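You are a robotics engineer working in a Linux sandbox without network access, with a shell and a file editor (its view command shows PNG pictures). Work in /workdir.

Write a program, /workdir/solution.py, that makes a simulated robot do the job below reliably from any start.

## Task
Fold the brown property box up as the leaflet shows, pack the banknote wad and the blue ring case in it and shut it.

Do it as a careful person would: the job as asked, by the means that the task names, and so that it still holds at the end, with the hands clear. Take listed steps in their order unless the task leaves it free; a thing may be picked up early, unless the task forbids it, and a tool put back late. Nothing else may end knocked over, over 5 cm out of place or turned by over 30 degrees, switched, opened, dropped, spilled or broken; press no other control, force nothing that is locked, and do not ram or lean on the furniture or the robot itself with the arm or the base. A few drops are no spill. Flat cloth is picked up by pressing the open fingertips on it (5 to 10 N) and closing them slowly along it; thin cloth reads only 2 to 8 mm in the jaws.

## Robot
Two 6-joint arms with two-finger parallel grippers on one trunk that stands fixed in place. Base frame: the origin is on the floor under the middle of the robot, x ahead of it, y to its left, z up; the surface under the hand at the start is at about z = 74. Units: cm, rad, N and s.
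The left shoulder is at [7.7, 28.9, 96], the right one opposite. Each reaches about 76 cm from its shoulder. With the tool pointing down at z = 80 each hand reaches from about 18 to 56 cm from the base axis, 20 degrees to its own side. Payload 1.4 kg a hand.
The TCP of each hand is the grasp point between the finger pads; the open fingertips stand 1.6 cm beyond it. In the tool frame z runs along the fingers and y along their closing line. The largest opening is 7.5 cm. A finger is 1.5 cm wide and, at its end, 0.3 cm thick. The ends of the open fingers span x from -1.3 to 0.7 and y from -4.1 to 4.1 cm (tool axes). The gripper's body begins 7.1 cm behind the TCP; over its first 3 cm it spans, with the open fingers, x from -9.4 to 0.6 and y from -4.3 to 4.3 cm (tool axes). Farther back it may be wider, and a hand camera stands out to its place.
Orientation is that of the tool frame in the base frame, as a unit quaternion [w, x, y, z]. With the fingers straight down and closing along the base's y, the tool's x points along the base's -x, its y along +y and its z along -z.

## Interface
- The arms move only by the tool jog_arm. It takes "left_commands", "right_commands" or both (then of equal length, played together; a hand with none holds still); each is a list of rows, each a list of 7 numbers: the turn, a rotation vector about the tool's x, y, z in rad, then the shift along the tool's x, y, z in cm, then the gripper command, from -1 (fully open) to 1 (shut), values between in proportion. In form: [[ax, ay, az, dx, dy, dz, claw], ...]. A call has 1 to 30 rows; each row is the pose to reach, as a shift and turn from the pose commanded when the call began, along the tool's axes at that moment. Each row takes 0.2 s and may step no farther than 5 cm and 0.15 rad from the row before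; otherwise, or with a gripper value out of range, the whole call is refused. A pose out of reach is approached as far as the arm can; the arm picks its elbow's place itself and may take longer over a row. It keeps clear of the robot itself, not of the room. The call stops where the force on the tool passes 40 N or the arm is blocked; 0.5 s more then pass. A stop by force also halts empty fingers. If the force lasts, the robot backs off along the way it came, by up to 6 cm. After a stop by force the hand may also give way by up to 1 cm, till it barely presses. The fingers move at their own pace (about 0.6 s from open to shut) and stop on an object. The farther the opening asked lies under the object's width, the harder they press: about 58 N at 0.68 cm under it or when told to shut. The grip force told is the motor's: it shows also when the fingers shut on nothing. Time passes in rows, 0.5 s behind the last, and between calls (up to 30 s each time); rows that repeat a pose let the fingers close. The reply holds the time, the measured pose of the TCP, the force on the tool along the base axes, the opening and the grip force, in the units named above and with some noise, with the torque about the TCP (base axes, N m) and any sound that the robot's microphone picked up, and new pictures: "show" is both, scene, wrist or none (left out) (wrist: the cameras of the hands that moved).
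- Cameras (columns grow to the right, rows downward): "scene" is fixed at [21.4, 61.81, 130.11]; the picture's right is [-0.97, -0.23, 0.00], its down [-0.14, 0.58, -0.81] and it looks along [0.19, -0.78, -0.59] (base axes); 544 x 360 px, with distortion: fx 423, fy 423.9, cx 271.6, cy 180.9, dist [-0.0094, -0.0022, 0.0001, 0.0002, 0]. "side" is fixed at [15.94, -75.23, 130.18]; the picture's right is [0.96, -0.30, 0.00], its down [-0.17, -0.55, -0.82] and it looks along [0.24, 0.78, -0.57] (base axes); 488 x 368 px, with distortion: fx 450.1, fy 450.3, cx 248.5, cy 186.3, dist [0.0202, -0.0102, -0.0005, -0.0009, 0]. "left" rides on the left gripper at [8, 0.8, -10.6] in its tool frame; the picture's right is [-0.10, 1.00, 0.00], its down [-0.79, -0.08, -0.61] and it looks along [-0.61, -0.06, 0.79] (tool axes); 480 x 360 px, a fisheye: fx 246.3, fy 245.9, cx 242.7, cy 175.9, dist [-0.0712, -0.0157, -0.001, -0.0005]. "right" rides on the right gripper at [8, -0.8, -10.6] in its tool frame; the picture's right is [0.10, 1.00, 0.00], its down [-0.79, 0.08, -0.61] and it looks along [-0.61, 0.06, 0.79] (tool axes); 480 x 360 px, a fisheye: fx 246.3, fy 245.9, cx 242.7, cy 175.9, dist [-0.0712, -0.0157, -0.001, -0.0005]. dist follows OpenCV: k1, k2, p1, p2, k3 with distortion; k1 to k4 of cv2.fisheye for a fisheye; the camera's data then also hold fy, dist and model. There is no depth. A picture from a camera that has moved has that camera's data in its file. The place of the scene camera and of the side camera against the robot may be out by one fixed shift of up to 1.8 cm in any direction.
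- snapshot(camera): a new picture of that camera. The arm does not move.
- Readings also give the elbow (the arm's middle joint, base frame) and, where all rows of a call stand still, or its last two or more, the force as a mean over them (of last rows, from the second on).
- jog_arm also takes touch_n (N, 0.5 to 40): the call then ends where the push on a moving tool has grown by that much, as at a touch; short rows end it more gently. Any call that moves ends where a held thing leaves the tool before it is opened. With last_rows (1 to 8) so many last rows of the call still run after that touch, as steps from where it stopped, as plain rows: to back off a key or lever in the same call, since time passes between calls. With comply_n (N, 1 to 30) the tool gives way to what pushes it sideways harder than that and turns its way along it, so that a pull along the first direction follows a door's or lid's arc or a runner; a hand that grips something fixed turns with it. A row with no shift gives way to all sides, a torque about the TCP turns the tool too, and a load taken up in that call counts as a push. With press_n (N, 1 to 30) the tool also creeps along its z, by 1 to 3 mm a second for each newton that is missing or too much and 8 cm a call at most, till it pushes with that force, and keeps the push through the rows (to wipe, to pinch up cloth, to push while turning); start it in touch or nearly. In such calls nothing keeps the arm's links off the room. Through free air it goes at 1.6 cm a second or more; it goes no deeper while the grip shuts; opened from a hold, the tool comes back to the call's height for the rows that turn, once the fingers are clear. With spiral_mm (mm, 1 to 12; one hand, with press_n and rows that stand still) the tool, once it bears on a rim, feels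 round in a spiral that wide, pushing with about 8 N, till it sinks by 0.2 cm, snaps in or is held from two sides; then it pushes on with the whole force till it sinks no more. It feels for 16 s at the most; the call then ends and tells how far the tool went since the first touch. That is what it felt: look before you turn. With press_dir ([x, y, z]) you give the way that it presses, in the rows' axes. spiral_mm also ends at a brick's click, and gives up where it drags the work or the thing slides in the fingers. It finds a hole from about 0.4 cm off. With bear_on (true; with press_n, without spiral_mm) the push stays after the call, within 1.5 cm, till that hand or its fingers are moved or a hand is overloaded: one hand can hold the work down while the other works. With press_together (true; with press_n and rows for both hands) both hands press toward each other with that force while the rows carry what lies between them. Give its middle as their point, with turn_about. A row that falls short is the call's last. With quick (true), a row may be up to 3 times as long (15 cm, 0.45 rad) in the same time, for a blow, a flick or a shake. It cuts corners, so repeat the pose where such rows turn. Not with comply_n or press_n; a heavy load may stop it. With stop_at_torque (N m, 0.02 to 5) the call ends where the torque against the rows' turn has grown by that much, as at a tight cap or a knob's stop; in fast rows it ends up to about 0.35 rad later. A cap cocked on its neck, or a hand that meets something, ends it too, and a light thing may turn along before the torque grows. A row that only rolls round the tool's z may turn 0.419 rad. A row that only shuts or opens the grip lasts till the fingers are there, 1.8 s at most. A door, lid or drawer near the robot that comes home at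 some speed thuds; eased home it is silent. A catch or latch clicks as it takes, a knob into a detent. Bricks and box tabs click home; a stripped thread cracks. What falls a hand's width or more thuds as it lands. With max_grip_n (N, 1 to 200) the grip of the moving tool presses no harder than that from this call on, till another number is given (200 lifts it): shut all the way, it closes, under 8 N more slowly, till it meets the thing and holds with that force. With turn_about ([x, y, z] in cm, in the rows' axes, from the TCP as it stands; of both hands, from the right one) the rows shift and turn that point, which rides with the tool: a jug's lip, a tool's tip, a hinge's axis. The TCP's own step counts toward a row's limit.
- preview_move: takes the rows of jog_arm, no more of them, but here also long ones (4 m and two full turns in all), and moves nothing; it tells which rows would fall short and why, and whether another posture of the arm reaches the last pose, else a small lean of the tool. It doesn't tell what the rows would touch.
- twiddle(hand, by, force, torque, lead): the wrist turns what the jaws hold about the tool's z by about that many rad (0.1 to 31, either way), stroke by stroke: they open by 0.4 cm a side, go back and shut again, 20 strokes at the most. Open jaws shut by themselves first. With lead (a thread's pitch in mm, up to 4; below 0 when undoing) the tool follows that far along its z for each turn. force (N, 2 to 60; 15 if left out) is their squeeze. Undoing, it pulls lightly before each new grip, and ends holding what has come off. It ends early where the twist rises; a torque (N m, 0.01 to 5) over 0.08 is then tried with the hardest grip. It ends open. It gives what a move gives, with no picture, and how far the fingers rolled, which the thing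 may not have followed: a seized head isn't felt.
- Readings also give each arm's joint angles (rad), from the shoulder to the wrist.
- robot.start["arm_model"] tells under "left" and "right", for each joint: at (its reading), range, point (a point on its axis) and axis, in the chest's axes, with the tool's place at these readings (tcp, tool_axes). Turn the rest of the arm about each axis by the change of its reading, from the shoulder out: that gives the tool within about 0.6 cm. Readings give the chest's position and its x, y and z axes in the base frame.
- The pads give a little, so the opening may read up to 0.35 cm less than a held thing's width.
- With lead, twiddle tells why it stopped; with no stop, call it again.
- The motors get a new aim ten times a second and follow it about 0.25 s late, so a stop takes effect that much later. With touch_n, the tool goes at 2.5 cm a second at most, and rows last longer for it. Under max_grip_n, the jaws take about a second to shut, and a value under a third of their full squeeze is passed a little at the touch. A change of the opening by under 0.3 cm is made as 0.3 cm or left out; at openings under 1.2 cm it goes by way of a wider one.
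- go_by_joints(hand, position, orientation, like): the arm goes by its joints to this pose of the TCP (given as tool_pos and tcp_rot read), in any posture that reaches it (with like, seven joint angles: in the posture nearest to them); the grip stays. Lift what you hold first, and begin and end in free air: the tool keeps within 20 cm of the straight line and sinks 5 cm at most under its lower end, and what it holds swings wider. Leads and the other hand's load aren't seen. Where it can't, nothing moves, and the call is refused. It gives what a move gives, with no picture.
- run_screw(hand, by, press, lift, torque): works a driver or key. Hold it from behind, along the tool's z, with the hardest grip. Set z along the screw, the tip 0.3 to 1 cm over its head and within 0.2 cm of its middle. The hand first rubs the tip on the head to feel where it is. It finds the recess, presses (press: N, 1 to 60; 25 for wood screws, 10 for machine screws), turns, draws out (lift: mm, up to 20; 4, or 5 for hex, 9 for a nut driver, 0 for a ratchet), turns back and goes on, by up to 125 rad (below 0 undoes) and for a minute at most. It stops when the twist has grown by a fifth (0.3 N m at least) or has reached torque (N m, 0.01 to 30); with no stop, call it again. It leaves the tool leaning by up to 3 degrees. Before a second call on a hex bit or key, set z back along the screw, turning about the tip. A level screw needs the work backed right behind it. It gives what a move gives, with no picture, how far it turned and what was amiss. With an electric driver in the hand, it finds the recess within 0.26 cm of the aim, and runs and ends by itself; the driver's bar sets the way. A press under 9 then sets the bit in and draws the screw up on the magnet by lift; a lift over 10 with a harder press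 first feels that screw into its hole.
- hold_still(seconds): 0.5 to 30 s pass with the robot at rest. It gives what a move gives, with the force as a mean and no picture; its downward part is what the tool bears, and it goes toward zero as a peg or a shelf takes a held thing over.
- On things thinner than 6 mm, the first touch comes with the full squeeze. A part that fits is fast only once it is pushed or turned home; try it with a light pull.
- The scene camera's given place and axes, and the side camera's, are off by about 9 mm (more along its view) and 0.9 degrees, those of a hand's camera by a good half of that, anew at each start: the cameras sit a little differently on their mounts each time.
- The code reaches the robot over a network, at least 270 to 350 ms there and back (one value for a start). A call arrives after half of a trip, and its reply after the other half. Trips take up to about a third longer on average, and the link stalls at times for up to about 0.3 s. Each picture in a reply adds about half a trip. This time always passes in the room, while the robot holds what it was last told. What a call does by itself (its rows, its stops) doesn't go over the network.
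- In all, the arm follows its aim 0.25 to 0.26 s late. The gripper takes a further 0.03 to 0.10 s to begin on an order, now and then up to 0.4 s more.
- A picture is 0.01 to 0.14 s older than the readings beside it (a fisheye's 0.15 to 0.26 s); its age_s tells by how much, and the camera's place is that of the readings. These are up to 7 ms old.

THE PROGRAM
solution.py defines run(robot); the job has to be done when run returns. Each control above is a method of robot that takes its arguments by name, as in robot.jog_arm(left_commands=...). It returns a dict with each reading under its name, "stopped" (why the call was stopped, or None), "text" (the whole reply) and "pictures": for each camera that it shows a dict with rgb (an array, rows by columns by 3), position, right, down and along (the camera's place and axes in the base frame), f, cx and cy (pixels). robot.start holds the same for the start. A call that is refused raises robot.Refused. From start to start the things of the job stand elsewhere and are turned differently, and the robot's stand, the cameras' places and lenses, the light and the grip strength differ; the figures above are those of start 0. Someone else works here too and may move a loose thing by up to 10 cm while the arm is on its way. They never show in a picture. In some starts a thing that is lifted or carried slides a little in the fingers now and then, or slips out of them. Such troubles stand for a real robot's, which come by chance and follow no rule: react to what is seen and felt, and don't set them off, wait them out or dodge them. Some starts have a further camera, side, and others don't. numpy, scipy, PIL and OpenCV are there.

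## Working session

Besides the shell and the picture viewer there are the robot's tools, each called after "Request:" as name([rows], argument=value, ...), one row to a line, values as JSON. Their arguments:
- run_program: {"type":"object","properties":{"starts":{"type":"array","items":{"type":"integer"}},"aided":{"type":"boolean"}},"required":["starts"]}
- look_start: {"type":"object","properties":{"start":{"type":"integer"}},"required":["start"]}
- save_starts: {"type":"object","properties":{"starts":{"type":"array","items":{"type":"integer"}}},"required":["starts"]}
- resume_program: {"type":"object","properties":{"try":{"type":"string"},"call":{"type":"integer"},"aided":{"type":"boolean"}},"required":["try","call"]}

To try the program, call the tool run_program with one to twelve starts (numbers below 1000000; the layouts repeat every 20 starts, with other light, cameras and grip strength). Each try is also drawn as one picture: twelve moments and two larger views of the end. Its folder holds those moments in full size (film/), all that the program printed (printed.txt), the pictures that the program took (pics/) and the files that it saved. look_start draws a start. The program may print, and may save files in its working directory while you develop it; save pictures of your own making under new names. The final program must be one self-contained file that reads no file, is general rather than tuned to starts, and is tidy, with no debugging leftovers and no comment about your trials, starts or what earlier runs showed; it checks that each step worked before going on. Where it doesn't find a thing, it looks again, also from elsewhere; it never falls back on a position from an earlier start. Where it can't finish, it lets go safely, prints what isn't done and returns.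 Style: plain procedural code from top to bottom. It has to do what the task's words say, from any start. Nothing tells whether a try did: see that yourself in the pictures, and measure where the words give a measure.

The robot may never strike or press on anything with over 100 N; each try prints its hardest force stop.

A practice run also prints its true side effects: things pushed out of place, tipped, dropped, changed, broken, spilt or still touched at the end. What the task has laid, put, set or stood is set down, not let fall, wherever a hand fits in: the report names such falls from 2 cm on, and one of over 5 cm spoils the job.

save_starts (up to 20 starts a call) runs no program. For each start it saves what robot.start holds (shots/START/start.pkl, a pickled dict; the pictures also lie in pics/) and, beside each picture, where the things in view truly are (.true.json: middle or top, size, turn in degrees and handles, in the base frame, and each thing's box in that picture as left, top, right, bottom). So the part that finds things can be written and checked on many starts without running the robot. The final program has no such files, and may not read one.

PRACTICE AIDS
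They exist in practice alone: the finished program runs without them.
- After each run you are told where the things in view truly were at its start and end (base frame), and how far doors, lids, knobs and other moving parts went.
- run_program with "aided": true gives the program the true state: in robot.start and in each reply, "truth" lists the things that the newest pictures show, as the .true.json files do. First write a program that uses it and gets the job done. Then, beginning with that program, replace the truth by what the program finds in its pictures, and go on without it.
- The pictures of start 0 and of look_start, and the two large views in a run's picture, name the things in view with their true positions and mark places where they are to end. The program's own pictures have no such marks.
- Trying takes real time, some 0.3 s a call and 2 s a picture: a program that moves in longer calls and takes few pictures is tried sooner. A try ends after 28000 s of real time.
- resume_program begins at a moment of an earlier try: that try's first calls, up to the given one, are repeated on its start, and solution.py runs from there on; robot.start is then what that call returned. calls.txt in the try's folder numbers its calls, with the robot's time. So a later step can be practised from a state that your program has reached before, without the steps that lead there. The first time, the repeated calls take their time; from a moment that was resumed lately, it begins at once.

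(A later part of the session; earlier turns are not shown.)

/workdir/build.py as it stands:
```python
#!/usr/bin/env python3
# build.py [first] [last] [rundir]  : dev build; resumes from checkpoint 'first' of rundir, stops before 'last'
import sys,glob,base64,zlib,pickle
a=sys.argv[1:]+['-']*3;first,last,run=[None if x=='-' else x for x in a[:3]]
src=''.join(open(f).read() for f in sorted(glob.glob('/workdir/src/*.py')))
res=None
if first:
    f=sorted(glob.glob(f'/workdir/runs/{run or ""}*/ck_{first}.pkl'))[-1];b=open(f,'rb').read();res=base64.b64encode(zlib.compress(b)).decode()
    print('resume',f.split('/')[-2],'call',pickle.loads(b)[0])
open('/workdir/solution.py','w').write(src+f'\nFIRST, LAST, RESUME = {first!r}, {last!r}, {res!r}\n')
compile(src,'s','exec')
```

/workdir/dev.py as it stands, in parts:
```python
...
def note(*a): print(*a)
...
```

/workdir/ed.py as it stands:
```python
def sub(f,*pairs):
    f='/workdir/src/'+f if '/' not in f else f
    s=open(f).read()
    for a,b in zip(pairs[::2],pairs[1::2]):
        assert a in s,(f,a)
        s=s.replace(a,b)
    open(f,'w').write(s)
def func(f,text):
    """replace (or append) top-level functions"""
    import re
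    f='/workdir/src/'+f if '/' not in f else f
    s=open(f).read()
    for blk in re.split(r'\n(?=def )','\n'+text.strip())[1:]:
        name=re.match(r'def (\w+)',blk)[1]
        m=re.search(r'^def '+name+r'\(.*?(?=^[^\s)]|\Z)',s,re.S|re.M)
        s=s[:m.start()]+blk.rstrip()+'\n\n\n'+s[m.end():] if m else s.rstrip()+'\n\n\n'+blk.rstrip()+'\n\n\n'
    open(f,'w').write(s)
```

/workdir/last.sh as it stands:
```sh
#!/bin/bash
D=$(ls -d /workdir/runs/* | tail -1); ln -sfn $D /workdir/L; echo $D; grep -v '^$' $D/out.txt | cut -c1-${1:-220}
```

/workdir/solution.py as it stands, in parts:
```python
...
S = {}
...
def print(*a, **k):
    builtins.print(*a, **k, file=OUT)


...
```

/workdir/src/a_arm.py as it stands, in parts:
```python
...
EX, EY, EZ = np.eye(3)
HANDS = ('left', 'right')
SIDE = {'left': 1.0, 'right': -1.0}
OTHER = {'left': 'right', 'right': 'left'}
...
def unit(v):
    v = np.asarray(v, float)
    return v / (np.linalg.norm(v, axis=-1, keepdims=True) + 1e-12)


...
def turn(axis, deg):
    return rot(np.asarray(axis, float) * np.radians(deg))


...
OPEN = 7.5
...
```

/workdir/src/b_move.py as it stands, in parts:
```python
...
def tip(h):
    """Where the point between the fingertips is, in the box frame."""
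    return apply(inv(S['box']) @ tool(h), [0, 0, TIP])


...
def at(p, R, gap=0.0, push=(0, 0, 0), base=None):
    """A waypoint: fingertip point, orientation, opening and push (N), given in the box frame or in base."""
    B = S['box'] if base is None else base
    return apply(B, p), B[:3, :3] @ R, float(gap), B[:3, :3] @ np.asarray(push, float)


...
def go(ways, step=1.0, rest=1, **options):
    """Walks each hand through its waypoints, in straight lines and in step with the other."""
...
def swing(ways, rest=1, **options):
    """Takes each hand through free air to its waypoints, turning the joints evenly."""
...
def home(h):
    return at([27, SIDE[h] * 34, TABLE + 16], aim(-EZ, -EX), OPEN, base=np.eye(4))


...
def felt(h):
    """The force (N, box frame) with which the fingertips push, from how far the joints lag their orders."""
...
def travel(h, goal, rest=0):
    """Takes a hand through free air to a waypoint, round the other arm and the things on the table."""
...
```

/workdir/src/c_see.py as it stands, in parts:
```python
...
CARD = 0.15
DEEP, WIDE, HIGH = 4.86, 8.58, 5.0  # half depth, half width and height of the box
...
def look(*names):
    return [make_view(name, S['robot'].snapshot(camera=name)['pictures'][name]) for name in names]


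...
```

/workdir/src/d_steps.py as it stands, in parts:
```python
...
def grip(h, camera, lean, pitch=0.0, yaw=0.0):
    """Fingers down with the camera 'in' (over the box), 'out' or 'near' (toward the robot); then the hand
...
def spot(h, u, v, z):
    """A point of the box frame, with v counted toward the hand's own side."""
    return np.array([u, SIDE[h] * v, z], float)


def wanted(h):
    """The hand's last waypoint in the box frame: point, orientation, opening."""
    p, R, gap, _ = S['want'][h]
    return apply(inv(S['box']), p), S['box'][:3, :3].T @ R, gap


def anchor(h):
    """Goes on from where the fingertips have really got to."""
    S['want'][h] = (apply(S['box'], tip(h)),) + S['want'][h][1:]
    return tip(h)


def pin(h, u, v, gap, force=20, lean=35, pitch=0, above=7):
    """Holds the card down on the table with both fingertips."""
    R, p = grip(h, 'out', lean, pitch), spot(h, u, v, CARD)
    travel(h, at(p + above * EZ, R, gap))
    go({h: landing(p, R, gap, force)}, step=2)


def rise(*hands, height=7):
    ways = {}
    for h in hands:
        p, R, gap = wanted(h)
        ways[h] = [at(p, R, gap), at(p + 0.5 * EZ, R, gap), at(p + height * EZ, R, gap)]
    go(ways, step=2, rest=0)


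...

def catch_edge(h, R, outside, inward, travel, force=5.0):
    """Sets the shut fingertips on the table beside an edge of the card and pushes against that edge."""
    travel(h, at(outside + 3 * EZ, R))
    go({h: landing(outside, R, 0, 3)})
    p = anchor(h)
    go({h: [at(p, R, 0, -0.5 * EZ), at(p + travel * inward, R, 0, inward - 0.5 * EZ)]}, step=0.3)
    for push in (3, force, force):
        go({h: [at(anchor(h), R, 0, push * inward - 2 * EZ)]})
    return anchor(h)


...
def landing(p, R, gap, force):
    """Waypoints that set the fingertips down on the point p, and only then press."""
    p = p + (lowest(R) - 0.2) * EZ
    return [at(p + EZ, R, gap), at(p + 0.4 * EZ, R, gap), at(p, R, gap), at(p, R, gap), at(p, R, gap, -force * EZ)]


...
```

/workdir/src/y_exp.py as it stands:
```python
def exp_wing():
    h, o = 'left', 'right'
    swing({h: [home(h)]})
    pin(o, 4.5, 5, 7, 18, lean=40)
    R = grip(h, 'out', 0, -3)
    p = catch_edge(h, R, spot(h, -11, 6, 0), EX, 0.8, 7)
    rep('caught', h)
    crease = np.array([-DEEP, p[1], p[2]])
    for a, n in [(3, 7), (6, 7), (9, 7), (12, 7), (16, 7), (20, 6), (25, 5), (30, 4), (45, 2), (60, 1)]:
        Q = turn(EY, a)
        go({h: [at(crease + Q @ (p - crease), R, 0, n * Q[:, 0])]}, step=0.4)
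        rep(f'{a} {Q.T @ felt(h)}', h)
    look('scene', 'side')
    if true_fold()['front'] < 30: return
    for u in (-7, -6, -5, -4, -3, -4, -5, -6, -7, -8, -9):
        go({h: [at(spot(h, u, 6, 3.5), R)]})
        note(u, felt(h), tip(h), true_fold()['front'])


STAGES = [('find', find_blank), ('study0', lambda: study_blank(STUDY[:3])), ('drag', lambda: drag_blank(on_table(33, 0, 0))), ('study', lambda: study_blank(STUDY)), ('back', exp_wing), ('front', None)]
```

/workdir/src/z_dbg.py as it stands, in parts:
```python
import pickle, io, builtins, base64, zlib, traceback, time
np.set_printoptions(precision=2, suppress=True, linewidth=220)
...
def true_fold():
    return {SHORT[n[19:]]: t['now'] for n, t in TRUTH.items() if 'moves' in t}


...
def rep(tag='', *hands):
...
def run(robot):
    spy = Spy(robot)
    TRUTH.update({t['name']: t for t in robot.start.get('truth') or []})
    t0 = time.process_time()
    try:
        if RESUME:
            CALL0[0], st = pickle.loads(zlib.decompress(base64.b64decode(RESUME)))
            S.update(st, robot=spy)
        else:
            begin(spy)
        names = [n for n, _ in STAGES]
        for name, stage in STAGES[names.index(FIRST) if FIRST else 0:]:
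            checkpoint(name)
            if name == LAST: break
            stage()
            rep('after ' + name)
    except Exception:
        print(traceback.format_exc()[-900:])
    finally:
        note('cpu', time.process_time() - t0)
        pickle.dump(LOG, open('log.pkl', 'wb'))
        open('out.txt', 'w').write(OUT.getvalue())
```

Request:
resume_program(try="017_start13", call=60, aided=true)

```text
start 13: the program ran to its end; ended at 141 s after 3 calls; force stops 0; side effects: property box is still touched; property box back is still touched; picture: runs/023_start13/film.png
truly, at the start (base frame, cm): brown property box middle [31.1, -2.1, 74.1], turned -105.0 degrees; banknote wad middle [44.8, 27.8, 74.9], turned 92.0 degrees; brown property box inside top [31.5, -2.2, 74.2], turned -105.0 degrees; blue ring case middle [43.9, -28.7, 75.2], turned 85.0 degrees; brown property box right back ear middle [35.4, -14.0, 74.1], turned to 0.0 degrees (shut 90.0, open 0.0); brown property box right lid wing middle [42.9, -15.1, 74.1], turned to 0.0 degrees (shut 90.0, open 0.0); brown property box right inner wall middle [26.9, -18.0, 74.1], turned to -0.0 degrees (shut 90.0, open 0.0); brown property box right wall top middle [27.6, -15.5, 74.1], turned to -0.0 degrees (shut 90.0, open 0.0); brown property box right outer wall middle [28.3, -12.8, 74.1], turned to -0.0 degrees (shut 90.0, open 0.0); brown property box left front ear middle [26.8, 9.8, 74.1], turned to -0.0 degrees (shut 90.0, open 0.0); brown property box left outer wall middle [33.9, 8.7, 74.1], turned to -0.0 degrees (shut 90.0, open 0.0); brown property box left wall top middle [34.6, 11.3, 74.1], turned to -0.0 degrees (shut 90.0, open 0.0); brown property box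 back wall middle [38.2, -3.9, 74.1], turned to -0.0 degrees (shut 90.0, open 0.0); brown property box lid middle [45.2, -5.8, 74.1], turned to -0.0 degrees (shut 90.0, open 0.0); brown property box front wall middle [24.0, -0.2, 74.1], turned to 0.0 degrees (shut 90.0, open 0.0); brown property box left inner wall middle [35.3, 13.9, 74.1], turned to -0.0 degrees (shut 90.0, open 0.0)
truly, at the end (base frame, cm): brown property box middle [33.1, 0.8, 74.1], turned -93.0 degrees; banknote wad middle [44.8, 27.8, 74.9], turned 92.0 degrees; brown property box inside top [33.5, 0.8, 74.2], turned -93.0 degrees; blue ring case middle [43.9, -28.7, 75.2], turned 85.0 degrees; brown property box right back ear middle [39.8, -9.9, 74.1], turned to 0.0 degrees (shut 90.0, open 0.0); brown property box right outer wall middle [32.6, -10.3, 74.1], turned to 0.0 degrees (shut 90.0, open 0.0); brown property box back wall middle [40.5, 0.5, 74.1], turned to -0.0 degrees (shut 90.0, open 0.0); brown property box right wall top middle [32.5, -13.0, 74.1], turned to 0.1 degrees (shut 90.0, open 0.0); brown property box right lid wing middle [47.4, -9.5, 74.1], turned to 0.0 degrees (shut 90.0, open 0.0); brown property box right inner wall middle [32.3, -15.7, 74.1], turned to -0.0 degrees (shut 90.0, open 0.0); brown property box lid middle [47.7, 0.1, 74.1], turned to 0.0 degrees (shut 90.0, open 0.0); brown property box right front ear middle [25.5, -9.3, 74.1], turned to 0.0 degrees (shut 90.0, open 0.0); brown property box front wall middle [25.8, 1.1, 74.1], turned to 0.0 degrees (shut 90.0, open 0.0); brown property box left back ear middle [40.8, 10.9, 74.1], turned to 0.0 degrees (shut 90.0, open 0.0); brown property box left outer wall middle [33.6, 11.9, 74.1], turned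 to -0.0 degrees (shut 90.0, open 0.0); brown property box tuck flap middle [54.6, -0.2, 74.1], turned to -0.0 degrees (shut 90.0, open 0.0)
truly, parts that move: brown property box right back ear turns from 90 (shut) to 0 (open) degrees: 0 at the start, 0 to 0 on the way, 0 at the end; brown property box right lid wing turns from 90 (shut) to 0 (open) degrees: 0 at the start, 0 to 0 on the way, 0 at the end; brown property box right inner wall turns from 90 (shut) to 0 (open) degrees: -0 at the start, -0 to -0 on the way, -0 at the end; brown property box right wall top turns from 90 (shut) to 0 (open) degrees: -0 at the start, -0 to 0.1 on the way, 0.1 at the end; brown property box right outer wall turns from 90 (shut) to 0 (open) degrees: -0 at the start, -0 to -0 on the way, 0 at the end; brown property box left front ear turns from 90 (shut) to 0 (open) degrees: -0 at the start, -0 to -0 on the way, -0 at the end; brown property box left outer wall turns from 90 (shut) to 0 (open) degrees: -0 at the start, -0 to -0 on the way, -0 at the end; brown property box left wall top turns from 90 (shut) to 0 (open) degrees: -0 at the start, -0 to -0 on the way, -0 at the end
```

```bash
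cd /workdir && ./last.sh 200
```

```text
/workdir/runs/023_start13
[60] == before back
Traceback (most recent call last):
  File "solution.py", line 992, in run
    stage()
    ~~~~~^^
  File "solution.py", line 895, in exp_wing
    p = catch_edge(h, R, spot(h, -11, 6, 0), EX, 0.8, 7)
  File "solution.py", line 820, in catch_edge
    travel(h, at(outside + 3 * EZ, R))
    ~~~~~~^^^^^^^^^^^^^^^^^^^^^^^^^^^^
TypeError: 'float' object is not callable
[63] cpu 0.18
```

```bash
cd /workdir && python3 - <<'E'
from ed import *
sub('d_steps.py',"inward, travel, force","inward, reach, force","p + travel * inward","p + reach * inward")
E
cat > dry.py <<'E'
#!/usr/bin/env python3
# kinematic dry run of the built solution.py (resumed builds only); optional x y yaw of the box
import sys,collections
G={'__name__':'sol'};exec(compile(open('/workdir/solution.py').read(),'solution.py','exec'),G);np=G['np'];S=G['S']
import builtins
worst={}
def play(paths,**k):
    plans={h:G['commands'](h,p) for h,p in paths.items()}
    q={h:G['joints'](h) for h in G['HANDS']}
    f=sys._getframe(1);tr=[]
    while f.f_code.co_name!='run':
        if f.f_code.co_name not in('go','swing','<lambda>'): tr.append(f'{f.f_code.co_name}:{f.f_lineno}')
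        f=f.f_back
    for row in zip(*paths.values()):
        for h,pt in zip(paths,row):
            q[h],room=G['posture'](h,pt,q[h])
            c=np.r_[room*10,G['clearances'](h,q[h],pt[2],np.zeros((1,3)),q[G['OTHER'][h]])[:3]]
            key=(h[0],'<'.join(tr[:2]));worst[key]=np.minimum(worst.get(key,c),c)
    for h in paths:
        S['want'][h]=paths[h][-1];S['cmd'][h]=plans[h][-1][0];S['way'][h]=np.zeros(6);S['torque'][h]=np.zeros(6)
        j=np.zeros(7);j[G['LIVE']]=q[h];S['now'][h+'_joint angles']=j;S['now'][h+'_finger_gap']=paths[h][-1][2]
G['play']=play;G['look']=lambda *a:[];G['note']=G['rep']=lambda *a:None
G['true_fold']=lambda:collections.defaultdict(lambda:90.)
def ck(name):
    if len(sys.argv)>3 and not worst: S['box']=G['on_table'](*map(float,sys.argv[1:4]))
G['checkpoint']=ck
exec(open('/workdir/dry_stubs.py').read(),G)
class R: start={};Refused=KeyError
import os;os.chdir('/tmp');G['run'](R)
for k,c in worst.items():
    if c[0]<1 or c[1]<1.2 or c[2]<0.7 or c[3]<-0.7: builtins.print(k,'room*10,arm,slab,table',c)
builtins.print(G['OUT'].getvalue()[-700:],'dry done')
E
chmod +x dry.py; touch dry_stubs.py; ./build.py back front 017; ./dry.py
```

```text
resume 017_start13 call 60
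('l', 'catch_edge:821<exp_wing:895') room*10,arm,slab,table [ 8.97  6.38  0.54 -0.2 ]
('l', 'catch_edge:823<exp_wing:895') room*10,arm,slab,table [ 8.97  5.78  0.54 -0.2 ]
('l', 'exp_wing:905') room*10,arm,slab,table [8.74 0.55 3.   3.48]
 dry done
```

Request:
resume_program(try="017_start13", call=60, aided=true)

```text
start 13: the program ran to its end; ended at 146 s after 4 calls; force stops 0; side effects: property box is still touched; property box back is still touched; picture: runs/024_start13/film.png
truly, at the start (base frame, cm): brown property box middle [31.1, -2.1, 74.1], turned -105.0 degrees; banknote wad middle [44.8, 27.8, 74.9], turned 92.0 degrees; brown property box inside top [31.5, -2.2, 74.2], turned -105.0 degrees; blue ring case middle [43.9, -28.7, 75.2], turned 85.0 degrees; brown property box right back ear middle [35.4, -14.0, 74.1], turned to 0.0 degrees (shut 90.0, open 0.0); brown property box right lid wing middle [42.9, -15.1, 74.1], turned to 0.0 degrees (shut 90.0, open 0.0); brown property box right inner wall middle [26.9, -18.0, 74.1], turned to -0.0 degrees (shut 90.0, open 0.0); brown property box right wall top middle [27.6, -15.5, 74.1], turned to -0.0 degrees (shut 90.0, open 0.0); brown property box right outer wall middle [28.3, -12.8, 74.1], turned to -0.0 degrees (shut 90.0, open 0.0); brown property box left front ear middle [26.8, 9.8, 74.1], turned to -0.0 degrees (shut 90.0, open 0.0); brown property box left outer wall middle [33.9, 8.7, 74.1], turned to -0.0 degrees (shut 90.0, open 0.0); brown property box left wall top middle [34.6, 11.3, 74.1], turned to -0.0 degrees (shut 90.0, open 0.0); brown property box back wall middle [38.2, -3.9, 74.1], turned to -0.0 degrees (shut 90.0, open 0.0); brown property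 box lid middle [45.2, -5.8, 74.1], turned to -0.0 degrees (shut 90.0, open 0.0); brown property box front wall middle [24.0, -0.2, 74.1], turned to 0.0 degrees (shut 90.0, open 0.0); brown property box left inner wall middle [35.3, 13.9, 74.1], turned to -0.0 degrees (shut 90.0, open 0.0)
truly, at the end (base frame, cm): brown property box middle [33.1, 0.8, 74.1], turned -93.0 degrees; banknote wad middle [44.8, 27.8, 74.9], turned 92.0 degrees; brown property box inside top [33.5, 0.8, 74.2], turned -93.0 degrees; blue ring case middle [43.9, -28.7, 75.2], turned 85.0 degrees; brown property box right back ear middle [39.8, -9.9, 74.1], turned to 0.0 degrees (shut 90.0, open 0.0); brown property box back wall middle [40.5, 0.5, 74.1], turned to -0.0 degrees (shut 90.0, open 0.0); brown property box right outer wall middle [32.6, -10.3, 74.1], turned to 0.0 degrees (shut 90.0, open 0.0); brown property box left front ear middle [26.4, 11.5, 74.1], turned to 0.0 degrees (shut 90.0, open 0.0); brown property box front wall middle [25.8, 1.1, 74.1], turned to 0.0 degrees (shut 90.0, open 0.0); brown property box right wall top middle [32.5, -13.0, 74.1], turned to 0.1 degrees (shut 90.0, open 0.0); brown property box right lid wing middle [47.4, -9.4, 74.1], turned to 0.0 degrees (shut 90.0, open 0.0); brown property box right inner wall middle [32.3, -15.7, 74.1], turned to -0.0 degrees (shut 90.0, open 0.0); brown property box lid middle [47.7, 0.1, 74.1], turned to 0.0 degrees (shut 90.0, open 0.0); brown property box left outer wall middle [33.6, 11.9, 74.1], turned to -0.0 degrees (shut 90.0, open 0.0); brown property box right front ear middle [25.5, -9.3, 74.1], turned to 0.0 degrees (shut 90.0, open 0.0); brown property box left wall top middle [33.8, 14.6, 74.1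], turned to 0.1 degrees (shut 90.0, open 0.0)
truly, parts that move: brown property box right back ear turns from 90 (shut) to 0 (open) degrees: 0 at the start, 0 to 0 on the way, 0 at the end; brown property box right lid wing turns from 90 (shut) to 0 (open) degrees: 0 at the start, 0 to 0 on the way, 0 at the end; brown property box right inner wall turns from 90 (shut) to 0 (open) degrees: -0 at the start, -0 to -0 on the way, -0 at the end; brown property box right wall top turns from 90 (shut) to 0 (open) degrees: -0 at the start, -0 to 0.1 on the way, 0.1 at the end; brown property box right outer wall turns from 90 (shut) to 0 (open) degrees: -0 at the start, -0 to -0 on the way, 0 at the end; brown property box left front ear turns from 90 (shut) to 0 (open) degrees: -0 at the start, -0 to -0 on the way, 0 at the end; brown property box left outer wall turns from 90 (shut) to 0 (open) degrees: -0 at the start, -0 to -0 on the way, -0 at the end; brown property box left wall top turns from 90 (shut) to 0 (open) degrees: -0 at the start, -0 to 0.1 on the way, 0.1 at the end
```

```bash
cd /workdir && ./last.sh 200
```

```text
/workdir/runs/024_start13
[60] == before back
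[64] >> ["left hand out of reach, approached as far as the arm can: row 17 (row 17: the arm would meet the robot's body; short by 1.9 cm and 0.07 rad)"]
Traceback (most recent call last):
  File "solution.py", line 992, in run
    stage()
    ~~~~~^^
  File "solution.py", line 895, in exp_wing
    p = catch_edge(h, R, spot(h, -11, 6, 0), EX, 0.8, 7)
  File "solution.py", line 820, in catch_edge
    travel(h, at(outside + 3 * EZ, R))
    ~~~~~~^^^^^^^^^^^^^^^^^^^^^^^^^^^^
  File "solution.py", line 409, in travel
    swing({h: route}, rest=rest)
    ~~~~~^^^^^^^^^^^^^^^^^^^^^^^
  File "solution.py", line 333, in swing
    return play({h: path + path[-1:] * (count - len(path)) for h, path in paths.items()}, **options)
  File "solution.py", line 295, in play
    raise Failed('a move was cut short')
<run_path>.Failed: a move was cut short
[64] cpu 0.3
```

```bash
cd /workdir && python3 - <<'E'
from ed import *
sub('z_dbg.py',"print(traceback.format_exc()[-900:])","print(' < '.join(f'{f.name}:{f.lineno}' for f in traceback.extract_tb(sys.exc_info()[2])[:0:-1]), repr(sys.exc_info()[1]))","import pickle,","import sys, pickle,")
func('d_steps.py','''
def pry(h, R, p, crease, angle, force=6.0):
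    """Lifts the edge that the fingertips at p have caught, pushing toward its crease (given from p) all the while."""
    inward = unit(crease)
    axis = np.cross(EZ, inward)
    way = []
    for a in np.arange(5, angle + 1, 5):
        Q = turn(axis, a)
        way.append(at(p + crease - Q @ crease, R, 0, np.interp(a, [15, 50], [force, 1]) * Q @ inward + Q[:, 2]))
    go({h: way}, step=0.5)


def raise_back(h):
    s, o = SIDE[h], OTHER[h]
    swing({h: [home(h)]})
    pin(o, -1, 3, OPEN, 18, lean=40)
    R = grip(h, 'near', -4, 25)
    p = catch_edge(h, R, spot(h, 15.8, 13, 0), spot(h, 0, -1, 0), 0.7, 5)
    pry(h, R, p, spot(h, 0, -4.2, 0), 50, 5)
    rep(f'pried {felt(h)}', h)
    go({h: [at(spot(h, 15.8, 14.5, 3), R)]})
    rep('free')
    if true_fold().get('left wing', 90) < 10: return
    R = grip(h, 'near', 62, 25)
    travel(h, at(spot(h, 15, 14, 1.5), R))
    go({h: [at(spot(h, 15, 13, 0.5), R), at(spot(h, 15, 9.2, 0.5), R)]})
    rep('under', h)
    for a in (10, 20, 40, 60, 80, 95):
        go({h: [at(spot(h, DEEP, 9.2, 0) + turn(-EY, a) @ [10.1, 0, 0.5], R)]}); rep(f'p {a} {felt(h)}', h)
    look('scene', 'side')
    go({h: [at(spot(h, DEEP, 9.2, 0) + turn(-EY, a) @ [10.1, 0, 0.5], R) for a in (75, 55, 35)]})
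    rep('back')
    rise(o, height=3)
    pin(o, 0, 16.5, 7, 18, lean=45, above=3)
    for a, r in ((35, 8), (65, 8), (90, 7), (120, 5.5), (145, 4.5), (160, 4.2), (170, 4.2)):
        R = grip(h, 'near', 62, np.interp(a, [35, 90], [20, 0]))
        go({h: [at(spot(h, DEEP + r * np.cos(np.radians(a)), 6.5, r * np.sin(np.radians(a))), R)]}); rep(f'p {a} {felt(h)}', h)
    p = spot(h, 0.8, 6.5, 0.55)
    go({h: [at(p, R, 0, -5 * EZ)]}); rep('press', h)
    look('scene', 'side')
    for a, r in ((160, 4.2), (120, 4.2), (90, 4.2), (50, 4.2)):
        go({h: [at(spot(h, DEEP + r * np.cos(np.radians(a)), 6.5, r * np.sin(np.radians(a))), R)]}); rep(f'p {a} {felt(h)}', h)
    go({h: [at(spot(h, 8, 16, 4), R)]}, step=2)
    look('scene', 'side', h, o)
    rise(o)
''')
sub('y_exp.py',"('back', exp_wing)","('back', lambda: raise_back('left'))")
E
./build.py back front 017; ./dry.py
```

```text
resume 017_start13 call 60
 dry done
```

Request:
resume_program(try="017_start13", call=60, aided=true)

```text
start 13: the program ran to its end; ended at 158 s after 11 calls; force stops 0; side effects: property box is still touched; property box front is still touched; picture: runs/025_start13/film.png
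truly, at the start (base frame, cm): brown property box middle [31.1, -2.1, 74.1], turned -105.0 degrees; banknote wad middle [44.8, 27.8, 74.9], turned 92.0 degrees; brown property box inside top [31.5, -2.2, 74.2], turned -105.0 degrees; blue ring case middle [43.9, -28.7, 75.2], turned 85.0 degrees; brown property box right back ear middle [35.4, -14.0, 74.1], turned to 0.0 degrees (shut 90.0, open 0.0); brown property box right lid wing middle [42.9, -15.1, 74.1], turned to 0.0 degrees (shut 90.0, open 0.0); brown property box right inner wall middle [26.9, -18.0, 74.1], turned to -0.0 degrees (shut 90.0, open 0.0); brown property box right wall top middle [27.6, -15.5, 74.1], turned to -0.0 degrees (shut 90.0, open 0.0); brown property box right outer wall middle [28.3, -12.8, 74.1], turned to -0.0 degrees (shut 90.0, open 0.0); brown property box left front ear middle [26.8, 9.8, 74.1], turned to -0.0 degrees (shut 90.0, open 0.0); brown property box left outer wall middle [33.9, 8.7, 74.1], turned to -0.0 degrees (shut 90.0, open 0.0); brown property box left wall top middle [34.6, 11.3, 74.1], turned to -0.0 degrees (shut 90.0, open 0.0); brown property box back wall middle [38.2, -3.9, 74.1], turned to -0.0 degrees (shut 90.0, open 0.0); brown property box lid middle [45.2, -5.8, 74.1], turned to -0.0 degrees (shut 90.0, open 0.0); brown property box front wall middle [24.0, -0.2, 74.1], turned to 0.0 degrees (shut 90.0, open 0.0); brown property box left inner wall middle [35.3, 13.9, 74.1], turned to -0.0 degrees (shut 90.0, open 0.0)
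truly, at the end (base frame, cm): brown property box middle [33.1, 0.8, 74.1], turned -93.0 degrees; banknote wad middle [44.8, 27.8, 74.9], turned 92.0 degrees; brown property box inside top [33.5, 0.8, 74.2], turned -93.0 degrees; blue ring case middle [43.9, -28.7, 75.2], turned 85.0 degrees; brown property box left lid wing middle [48.3, 9.7, 74.1], turned to -0.0 degrees (shut 90.0, open 0.0); brown property box right outer wall middle [32.6, -10.3, 74.1], turned to 0.0 degrees (shut 90.0, open 0.0); brown property box front wall middle [25.8, 1.2, 74.1], turned to 0.0 degrees (shut 90.0, open 0.0); brown property box right front ear middle [25.5, -9.2, 74.1], turned to 0.0 degrees (shut 90.0, open 0.0); brown property box back wall middle [40.5, 0.5, 74.1], turned to 0.0 degrees (shut 90.0, open 0.0); brown property box left back ear middle [40.8, 10.9, 74.1], turned to 0.0 degrees (shut 90.0, open 0.0); brown property box right wall top middle [32.5, -13.0, 74.1], turned to 0.1 degrees (shut 90.0, open 0.0); brown property box right back ear middle [39.8, -9.9, 74.1], turned to 0.0 degrees (shut 90.0, open 0.0); brown property box right inner wall middle [32.4, -15.6, 74.1], turned to -0.0 degrees (shut 90.0, open 0.0); brown property box lid middle [47.7, 0.1, 74.1], turned to -0.0 degrees (shut 90.0, open 0.0); brown property box left outer wall middle [33.7, 11.9, 74.1], turned to 0.0 degrees (shut 90.0, open 0.0); brown property box left wall top middle [33.8, 14.6, 74.1], turned to 0.1 degrees (shut 90.0, open 0.0)
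truly, parts that move: brown property box right back ear turns from 90 (shut) to 0 (open) degrees: 0 at the start, 0 to 0 on the way, 0 at the end; brown property box right lid wing turns from 90 (shut) to 0 (open) degrees: 0 at the start, 0 to 0 on the way, 0 at the end; brown property box right inner wall turns from 90 (shut) to 0 (open) degrees: -0 at the start, -0 to -0 on the way, -0 at the end; brown property box right wall top turns from 90 (shut) to 0 (open) degrees: -0 at the start, -0 to 0.1 on the way, 0.1 at the end; brown property box right outer wall turns from 90 (shut) to 0 (open) degrees: -0 at the start, -0 to -0 on the way, 0 at the end; brown property box left front ear turns from 90 (shut) to 0 (open) degrees: -0 at the start, -0 to -0 on the way, 0 at the end; brown property box left outer wall turns from 90 (shut) to 0 (open) degrees: -0 at the start, -0 to -0 on the way, 0 at the end; brown property box left wall top turns from 90 (shut) to 0 (open) degrees: -0 at the start, -0 to 0.1 on the way, 0.1 at the end
```

```bash
cd /workdir && ./last.sh 200
```

```text
/workdir/runs/025_start13
[60] == before back
[70] pried [-0.63  0.14  1.54] t=156 box [33.1, 0.8, 74.1] y-3 t0  | l tip [15.72  9.58  3.26] err [-0.08 -0.87 -0.21] gap 0.0
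[71] free t=158 box [33.1, 0.8, 74.1] y-3 t0 
[71] after back t=158 box [33.1, 0.8, 74.1] y-3 t0 
[71] == before front
[71] cpu 0.45
```

```bash
cd /workdir && python3 - <<'E'
from ed import *
sub('d_steps.py',"def catch_edge(h, R, outside, inward, reach, force=5.0):","def catch_edge(h, R, outside, inward, reach, force=5.0, gap=0):",
"at(outside + 3 * EZ, R)","at(outside + 3 * EZ, R, gap)","landing(outside, R, 0, 3)","landing(outside, R, gap, 3)","at(p, R, 0, -0.5 * EZ), at(p + reach * inward, R, 0,","at(p, R, gap, -0.5 * EZ), at(p + reach * inward, R, gap,","at(anchor(h), R, 0, push","at(anchor(h), R, gap, push")
func('y_exp.py','''
def exp_wing():
    for h, variants in (('left', [(-4, 10, 0, 10), (-4, 0, 0, 10), (-4, 0, 0, 14)]), ('right', [(4, 10, 7.5, 4), (4, 10, 7.5, 7), (4, 0, 7.5, 10)])):
        o = OTHER[h]; V = spot(h, 0, 1, 0); W = lambda: true_fold().get(h + ' wing', np.nan)
        travel(h, home(h))
        pin(o, 14, 5, 6, 16, lean=40, pitch=10)
        if h == 'left':
            R = grip(h, 'near', 55, 20)
            p = spot(h, 8, 8, CARD)
            travel(h, at(p + 4 * EZ, R))
            go({h: landing(p, R, 0, 5)})
            p = anchor(h)
            for f in (1.5, 3, 4.5, 6, 8):
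                go({h: [at(p, R, 0, (-f, 0, -5))]})
                note('mu', f, felt(h), tip(h) - p)
            anchor(h)
            rise(h)
        for lean, pitch, gap, force in variants:
            R = grip(h, 'near', lean, pitch)
            off = spot(h, 0, -np.cos(np.radians(lean)), np.sin(np.radians(lean))) * gap / 2
            p = catch_edge(h, R, spot(h, 15.8, 13 - 0.3 * (gap > 0), 0) + off, -V, 0.7, force, gap)
            note(lean, pitch, gap, force, p - off, felt(h), W())
            for a in (4, 8, 12, 16, 20, 30, 45):
                Q = turn(SIDE[h] * EX, a)
                go({h: [at(p + 4.2 * (Q @ V - V), R, gap, -np.interp(a, [15, 50], [force, 1]) * Q @ V + 0.5 * EZ)]}, step=0.4)
                w = np.radians(W())
                note(a, W(), felt(h), 'slip', tip(h) - p - 4.2 * ((np.cos(w) - 1) * V + np.sin(w) * EZ))
                if a > 10 and W() < 3: break
            if W() > 25: break
            anchor(h); rise(h, height=3)
        if W() > 25 and h == 'left':
            for v in (10.5, 9.5, 8.5, 7.5, 8.5, 9.5, 10.5, 11.5, 12.5):
                go({h: [at(spot(h, 15.8, v, 2.5), R)]})
                note(v, felt(h), tip(h), W())
        anchor(h); rise(h, o, height=4)
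        travel(h, home(h))
''')
sub('y_exp.py',"('back', lambda: raise_back('left'))","('back', exp_wing)")
E
./build.py back front 017; ./dry.py
```

```text
resume 017_start13 call 60
commands:270 < play:8 < go:313 < rise:781 < exp_wing:936 Failed('the right hand cannot reach [48. -8. 84.]')
 dry done
```

```bash
cd /workdir && python3 - <<'E'
from ed import *
sub('y_exp.py',"            anchor(h); rise(h, height=3)\n","            go({h: [at(spot(h, 14, 14, 3), R, gap)]})\n","        anchor(h); rise(h, o, height=4)\n","        go({h: [at(spot(h, 12, 14, 5), R, gap)]}); rise(o)\n")
E
./build.py back front 017; ./dry.py
```

```text
resume 017_start13 call 60
 dry done
```

Request:
resume_program(try="017_start13", call=60, aided=true)

```text
start 13: the program ran to its end; ended at 286 s after 83 calls; force stops 0; side effects: none; picture: runs/026_start13/film.png
truly, at the start (base frame, cm): brown property box middle [31.1, -2.1, 74.1], turned -105.0 degrees; banknote wad middle [44.8, 27.8, 74.9], turned 92.0 degrees; brown property box inside top [31.5, -2.2, 74.2], turned -105.0 degrees; blue ring case middle [43.9, -28.7, 75.2], turned 85.0 degrees; brown property box right back ear middle [35.4, -14.0, 74.1], turned to 0.0 degrees (shut 90.0, open 0.0); brown property box right lid wing middle [42.9, -15.1, 74.1], turned to 0.0 degrees (shut 90.0, open 0.0); brown property box right inner wall middle [26.9, -18.0, 74.1], turned to -0.0 degrees (shut 90.0, open 0.0); brown property box right wall top middle [27.6, -15.5, 74.1], turned to -0.0 degrees (shut 90.0, open 0.0); brown property box right outer wall middle [28.3, -12.8, 74.1], turned to -0.0 degrees (shut 90.0, open 0.0); brown property box left front ear middle [26.8, 9.8, 74.1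], turned to -0.0 degrees (shut 90.0, open 0.0); brown property box left outer wall middle [33.9, 8.7, 74.1], turned to -0.0 degrees (shut 90.0, open 0.0); brown property box left wall top middle [34.6, 11.3, 74.1], turned to -0.0 degrees (shut 90.0, open 0.0); brown property box back wall middle [38.2, -3.9, 74.1], turned to -0.0 degrees (shut 90.0, open 0.0); brown property box lid middle [45.2, -5.8, 74.1], turned to -0.0 degrees (shut 90.0, open 0.0); brown property box front wall middle [24.0, -0.2, 74.1], turned to 0.0 degrees (shut 90.0, open 0.0); brown property box left inner wall middle [35.3, 13.9, 74.1], turned to -0.0 degrees (shut 90.0, open 0.0)
truly, at the end (base frame, cm): brown property box middle [34.1, 0.7, 74.1], turned -93.0 degrees; banknote wad middle [44.8, 27.8, 74.9], turned 92.0 degrees; brown property box inside top [34.5, 0.7, 74.2], turned -93.0 degrees; blue ring case middle [43.9, -28.7, 75.2], turned 85.0 degrees; brown property box left lid wing middle [49.3, 9.6, 74.2], turned to 0.3 degrees (shut 90.0, open 0.0); brown property box lid middle [48.7, 0.0, 74.2], turned to 0.7 degrees (shut 90.0, open 0.0); brown property box left back ear middle [41.8, 10.8, 74.1], turned to 0.2 degrees (shut 90.0, open 0.0); brown property box back wall middle [41.5, 0.4, 74.1], turned to -0.0 degrees (shut 90.0, open 0.0); brown property box tuck flap middle [55.6, -0.4, 74.2], turned to 0.0 degrees (shut 90.0, open 0.0); brown property box left outer wall middle [34.7, 11.8, 74.1], turned to 0.0 degrees (shut 90.0, open 0.0); brown property box left wall top middle [34.8, 14.6, 74.1], turned to 0.1 degrees (shut 90.0, open 0.0); brown property box right lid wing middle [48.3, -9.6, 74.2], turned to -0.1 degrees (shut 90.0, open 0.0); brown property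 box left inner wall middle [34.9, 17.2, 74.1], turned to -0.0 degrees (shut 90.0, open 0.0); brown property box right back ear middle [40.7, -10.0, 74.1], turned to 0.2 degrees (shut 90.0, open 0.0); brown property box left front ear middle [27.5, 11.5, 74.1], turned to 0.0 degrees (shut 90.0, open 0.0); brown property box front wall middle [26.8, 1.1, 74.1], turned to 0.0 degrees (shut 90.0, open 0.0)
truly, parts that move: brown property box right back ear turns from 90 (shut) to 0 (open) degrees: 0 at the start, 0 to 0.2 on the way, 0.2 at the end; brown property box right lid wing turns from 90 (shut) to 0 (open) degrees: 0 at the start, -0.4 to 1.1 on the way, -0.1 at the end; brown property box right inner wall turns from 90 (shut) to 0 (open) degrees: -0 at the start, -0 to -0 on the way, -0 at the end; brown property box right wall top turns from 90 (shut) to 0 (open) degrees: -0 at the start, -0 to 0.1 on the way, 0.1 at the end; brown property box right outer wall turns from 90 (shut) to 0 (open) degrees: -0 at the start, -0 to 0.1 on the way, 0.1 at the end; brown property box left front ear turns from 90 (shut) to 0 (open) degrees: -0 at the start, -0 to -0 on the way, 0 at the end; brown property box left outer wall turns from 90 (shut) to 0 (open) degrees: -0 at the start, -0 to 0.1 on the way, 0 at the end; brown property box left wall top turns from 90 (shut) to 0 (open) degrees: -0 at the start, -0 to 0.1 on the way, 0.1 at the end
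```

```bash
cd /workdir && ./last.sh 200
```

```text
/workdir/runs/026_start13
[60] == before back
[66] mu 1.5 [-1.51  0.35 -4.95] [ 0.03 -0.08  0.01]
[67] mu 3 [-2.27  0.35 -4.84] [-0.26 -0.19 -0.01]
[68] mu 4.5 [-2.52 -0.43 -6.01] [-0.89 -0.38 -0.04]
[69] mu 6 [-2.56 -0.6  -6.44] [-1.62 -0.53 -0.04]
[70] mu 8 [-2.57 -1.09 -7.45] [-3.21 -0.82 -0.1 ]
[77] -4 10 0 10 [15.69 12.34  0.09] [  0.38 -10.33  -3.35] 0.1
[78] 4 0.2 [ -0.   -10.21  -0.39] slip [-0.05  0.02  0.02]
[79] 8 2.6 [ -0.43 -10.07  -0.36] slip [ 0.18 -0.08  0.12]
[80] 12 2.6 [-0.84 -9.87  0.19] slip [ 0.2  -0.09  0.15]
[87] -4 0 0 10 [15.79 12.28  0.01] [  0.11 -10.27  -2.71] 0.1
[88] 4 0.6 [ -0.24 -10.07   0.36] slip [0.05 0.02 0.03]
[89] 8 2.0 [-0.53 -9.92  0.6 ] slip [ 0.08 -0.03  0.06]
[90] 12 2.1 [-0.73 -9.76  0.97] slip [ 0.13 -0.02  0.09]
[97] -4 0 0 14 [15.76 12.35 -0.02] [  0.16 -14.2   -3.18] -0.0
[98] 4 4.6 [ -1.23 -13.34  -1.13] slip [ 1.14 -0.6   0.12]
[99] 8 5.3 [ -1.6  -13.02  -0.74] slip [ 1.26 -0.68  0.13]
[100] 12 5.6 [ -1.76 -12.75  -0.84] slip [ 1.33 -0.74  0.18]
[101] 16 7.5 [ -1.74 -12.22  -1.57] slip [ 1.33 -0.76  0.2 ]
[102] 20 8.0 [ -1.94 -10.46  -0.96] slip [ 1.3  -0.83  0.19]
[103] 30 0.2 [0.18 0.01 0.43] slip [-0.21 -4.97  1.27]
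[116] 4 10 7.5 4 [ 15.89 -12.59   0.1 ] [ 0.41  4.36 -2.86] 0.2
[117] 4 0.3 [0.26 4.24 0.06] slip [-0.01  0.   -0.  ]
[118] 8 -0.0 [0.07 2.81 0.41] slip [0.03 0.76 0.36]
[119] 12 -0.0 [-0.03  1.01  0.11] slip [0.35 1.98 1.17]
[126] 4 10 7.5 7 [ 15.95 -12.45   0.1 ] [ 0.3   7.25 -2.71] 0.4
[127] 4 0.7 [0.07 7.04 0.09] slip [0.04 0.01 0.07]
[128] 8 0.7 [0.   6.88 0.13] slip [0.02 0.01 0.17]
[129] 12 -0.0 [0.08 0.64 2.53] slip [-0.27  3.63  0.83]
[136] 4 0 7.5 10 [ 16.23 -12.5    0.12] [ 0.5  10.49 -4.17] -0.0
[137] 4 -0.4 [-0.21  9.8  -0.7 ] slip [0.36 0.2  0.12]
[138] 8 -0.4 [-0.33  9.57 -0.64] slip [0.37 0.22 0.14]
[139] 12 1.1 [-0.9   9.01  0.02] slip [0.62 0.34 0.24]
[143] after back t=286 box [34.1, 0.7, 74.1] y-3 t0 lid=0.7
[143] == before front
[143] cpu 2.68
```

```bash
cd /workdir
python3 - <<'E'
from ed import *
func('d_steps.py','''
def pry(h, R, p, crease, force):
    """Lifts the edge that the fingertips at p have caught, pushing toward its crease (given from p) all the while."""
    inward = unit(crease)
    axis = np.cross(EZ, inward)
    way = []
    for height, lean, up in [(0.2, 1, 0.5), (0.5, 6, 1.2), (0.9, 10, 1.2), (1.3, 12, 0.7), (1.7, 12, 0)]:
        Q = turn(axis, np.degrees(height / np.linalg.norm(crease)))
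        way.append(at(p + crease - Q @ crease, turn(axis, -lean) @ R, 0, force * inward + up * EZ))
    go({h: way}, step=0.5)
''')
func('y_exp.py','''
def exp_wing():
    for h in HANDS:
        o = OTHER[h]; V = spot(h, 0, 1, 0)
        travel(h, home(h))
        for u, v, r, force, pitch in ((15.5, 12, 4.2, 6, 20), (1, 18.85, 9, 6, 5)):
            pin(o, u - 1, 5, 6, 16, lean=40, pitch=10)
            R = grip(h, 'near', -2, pitch)
            p = catch_edge(h, R, spot(h, u + 0.3 + 2 * (r > 5), v + 1, 0), -V, 0.7, force)
            rep(f'caught {felt(h)}', h)
            pry(h, R, p, -r * V, force)
            rep(f'pried {felt(h)}', h)
            R = wanted(h)[1]
            if r > 5:
                for z, lean in ((2.5, 20), (3.3, 30), (4, 35)):
                    go({h: [at(p - V * z * z / 2 / r + z * EZ, grip(h, 'near', lean, pitch), 0, -5 * V)]})
                    rep(f'on {felt(h)}', h)
            go({h: [at(tip(h), R)]})
            rep(f'eased {felt(h)}', h)
            go({h: [at(spot(h, u - 2, v + 2, 2), R)]})
            rep('free')
            rise(o)
        travel(h, home(h))
''')
E
./build.py back front 017; ./dry.py
```

```text
resume 017_start13 call 60
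 dry done
```

Request:
resume_program(try="017_start13", call=60, aided=true)

```text
start 13: the program ran to its end; ended at 258 s after 58 calls; force stops 0; side effects: none; picture: runs/027_start13/film.png
truly, at the start (base frame, cm): brown property box middle [31.1, -2.1, 74.1], turned -105.0 degrees; banknote wad middle [44.8, 27.8, 74.9], turned 92.0 degrees; brown property box inside top [31.5, -2.2, 74.2], turned -105.0 degrees; blue ring case middle [43.9, -28.7, 75.2], turned 85.0 degrees; brown property box right back ear middle [35.4, -14.0, 74.1], turned to 0.0 degrees (shut 90.0, open 0.0); brown property box right lid wing middle [42.9, -15.1, 74.1], turned to 0.0 degrees (shut 90.0, open 0.0); brown property box right inner wall middle [26.9, -18.0, 74.1], turned to -0.0 degrees (shut 90.0, open 0.0); brown property box right wall top middle [27.6, -15.5, 74.1], turned to -0.0 degrees (shut 90.0, open 0.0); brown property box right outer wall middle [28.3, -12.8, 74.1], turned to -0.0 degrees (shut 90.0, open 0.0); brown property box left front ear middle [26.8, 9.8, 74.1], turned to -0.0 degrees (shut 90.0, open 0.0); brown property box left outer wall middle [33.9, 8.7, 74.1], turned to -0.0 degrees (shut 90.0, open 0.0); brown property box left wall top middle [34.6, 11.3, 74.1], turned to -0.0 degrees (shut 90.0, open 0.0); brown property box back wall middle [38.2, -3.9, 74.1], turned to -0.0 degrees (shut 90.0, open 0.0); brown property box lid middle [45.2, -5.8, 74.1], turned to -0.0 degrees (shut 90.0, open 0.0); brown property box front wall middle [24.0, -0.2, 74.1], turned to 0.0 degrees (shut 90.0, open 0.0); brown property box left inner wall middle [35.3, 13.9, 74.1], turned to -0.0 degrees (shut 90.0, open 0.0)
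truly, at the end (base frame, cm): brown property box middle [33.6, 0.9, 74.1], turned -93.0 degrees; banknote wad middle [44.8, 27.8, 74.9], turned 92.0 degrees; brown property box inside top [34.0, 0.8, 74.2], turned -93.0 degrees; blue ring case middle [43.9, -28.7, 75.2], turned 85.0 degrees; brown property box left outer wall middle [34.1, 12.0, 74.1], turned to 0.7 degrees (shut 90.0, open 0.0); brown property box left wall top middle [34.2, 14.7, 74.2], turned to -0.5 degrees (shut 90.0, open 0.0); brown property box left front ear middle [26.9, 11.6, 74.1], turned to 0.0 degrees (shut 90.0, open 0.0); brown property box left back ear middle [41.2, 11.0, 74.1], turned to 0.2 degrees (shut 90.0, open 0.0); brown property box front wall middle [26.3, 1.2, 74.1], turned to 0.0 degrees (shut 90.0, open 0.0); brown property box back wall middle [40.9, 0.5, 74.1], turned to -0.0 degrees (shut 90.0, open 0.0); brown property box left inner wall middle [34.3, 17.3, 74.2], turned to -0.4 degrees (shut 90.0, open 0.0); brown property box left lid wing middle [48.7, 9.8, 74.2], turned to 2.8 degrees (shut 90.0, open 0.0); brown property box lid middle [48.2, 0.2, 74.1], turned to 0.0 degrees (shut 90.0, open 0.0); brown property box right outer wall middle [33.1, -10.2, 74.1], turned to 0.3 degrees (shut 90.0, open 0.0); brown property box right front ear middle [25.9, -9.2, 74.1], turned to 0.0 degrees (shut 90.0, open 0.0); brown property box right back ear middle [40.3, -9.9, 74.1], turned to 0.1 degrees (shut 90.0, open 0.0)
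truly, parts that move: brown property box right back ear turns from 90 (shut) to 0 (open) degrees: 0 at the start, 0 to 0.1 on the way, 0.1 at the end; brown property box right lid wing turns from 90 (shut) to 0 (open) degrees: 0 at the start, 0 to 3.5 on the way, 3.5 at the end; brown property box right inner wall turns from 90 (shut) to 0 (open) degrees: -0 at the start, -0.1 to -0 on the way, -0.1 at the end; brown property box right wall top turns from 90 (shut) to 0 (open) degrees: -0 at the start, -0.2 to 0.1 on the way, -0.2 at the end; brown property box right outer wall turns from 90 (shut) to 0 (open) degrees: -0 at the start, -0 to 0.3 on the way, 0.3 at the end; brown property box left front ear turns from 90 (shut) to 0 (open) degrees: -0 at the start, -0 to -0 on the way, 0 at the end; brown property box left outer wall turns from 90 (shut) to 0 (open) degrees: -0 at the start, -0 to 1 on the way, 0.7 at the end; brown property box left wall top turns from 90 (shut) to 0 (open) degrees: -0 at the start, -0.5 to 10.6 on the way, -0.5 at the end
```

```bash
cd /workdir && ./last.sh 200
```

```text
/workdir/runs/027_start13
[60] == before back
[69] caught [ 0.5  -6.26 -2.94] t=152 box [33.2, 0.8, 74.1] y-3 t0  | l tip [15.88 12.13  0.15] err [ 0. -0. -0.] gap 0.0
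[70] pried [ 0.66 -0.48  0.37] t=155 box [33.2, 0.8, 74.1] y-3 t0 LW=2.7 | l tip [15.54  8.45  2.6 ] err [-0.35 -3.34  0.8 ] gap 0.0
[71] eased [ 0.32 -0.24 -0.72] t=156 box [33.2, 0.8, 74.1] y-3 t0 LW=2.7 | l tip [15.58  8.38  2.84] err [ 0.04 -0.08  0.24] gap 0.0
[72] free t=159 box [33.2, 0.8, 74.1] y-3 t0 LW=2.7
[81] caught [ 0.27 -6.31 -3.36] t=176 box [33.4, 1.2, 74.1] y-3 t0  | l tip [ 3.14 19.51 -0.16] err [-0.  0.  0.] gap 0.0
[82] pried [ 0.23 -5.61  0.13] t=179 box [33.4, 1.2, 74.1] y-3 t0 LI=10.8 LT=10.6 | l tip [ 3.19 19.06  1.71] err [ 0.05 -0.29  0.18] gap 0.0
[83] on [ 0.06 -0.21 -0.12] t=180 box [33.4, 1.2, 74.1] y-3 t0 LO=1 | l tip [ 3.19 17.22  3.12] err [ 0.05 -1.95  0.77] gap 0.0
[84] on [ 0.41 -0.02  0.36] t=182 box [33.4, 1.2, 74.1] y-3 t0 LO=1 | l tip [ 2.58 17.22  3.82] err [-0.56 -1.69  0.68] gap 0.0
[85] on [ 0.31 -0.97 -0.93] t=183 box [33.4, 1.2, 74.1] y-3 t0 LO=1 | l tip [ 2.7  17.07  4.67] err [-0.45 -1.56  0.82] gap 0.0
[86] eased [ 0.11 -0.27 -0.84] t=185 box [33.4, 1.2, 74.1] y-3 t0 LO=1 | l tip [ 2.73 17.1   4.74] err [0.03 0.03 0.07] gap 0.0
[87] free t=188 box [33.4, 1.2, 74.1] y-3 t0 LO=1
[98] caught [ 0.17  5.91 -2.09] t=217 box [33.4, 1.1, 74.1] y-3 t0 LO=0.8 LW=2.7 | r tip [ 15.75 -11.79   0.23] err [-0.  0.  0.] gap 0.0
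[99] pried [0.4  0.54 1.07] t=219 box [33.4, 1.1, 74.1] y-3 t0 LO=0.8 LW=2.7 RW=3.5 | r tip [15.53 -8.25  2.62] err [-0.22  3.2   0.74] gap 0.0
[100] eased [-0.06  0.36 -0.49] t=221 box [33.4, 1.1, 74.1] y-3 t0 LO=0.8 LW=2.7 RW=3.5 | r tip [15.68 -8.48  2.6 ] err [ 0.14 -0.23 -0.03] gap 0.0
[101] free t=223 box [33.4, 1.1, 74.1] y-3 t0 LO=0.8 LW=2.7 RW=3.5
[110] caught [ 0.15  6.07 -3.53] t=241 box [33.5, 1.0, 74.1] y-3 t0 LO=0.8 | r tip [  3.55 -19.02  -0.06] err [ 0.  0. -0.] gap 0.0
[111] pried [ 0.54  2.2  -2.88] t=243 box [33.5, 1.0, 74.1] y-3 t0 LO=0.8 | r tip [  3.77 -16.78   2.21] err [0.23 2.08 0.58] gap 0.0
[112] on [ 0.09  0.31 -0.36] t=245 box [33.5, 1.0, 74.1] y-3 t0 LO=0.8 | r tip [  3.89 -16.73   3.14] err [0.34 1.94 0.7 ] gap 0.0
[113] on [-0.05  0.16  0.09] t=246 box [33.5, 1.0, 74.1] y-3 t0 LO=0.8 | r tip [  3.46 -16.87   3.96] err [-0.09  1.55  0.72] gap 0.0
[114] on [ 0.13  0.36 -0.  ] t=248 box [33.5, 1.0, 74.1] y-3 t0 LO=0.8 | r tip [  3.39 -16.71   4.71] err [-0.16  1.42  0.77] gap 0.0
[115] eased [-0.23  0.41 -0.86] t=250 box [33.5, 1.0, 74.1] y-3 t0 LO=0.8 | r tip [  3.62 -16.79   4.68] err [ 0.23 -0.09 -0.03] gap 0.0
[116] free t=252 box [33.5, 1.0, 74.1] y-3 t0 LO=0.8
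[118] after back t=258 box [33.6, 0.9, 74.1] y-3 t0 LO=0.7 LW=2.8
[118] == before front
[118] cpu 2.14
```

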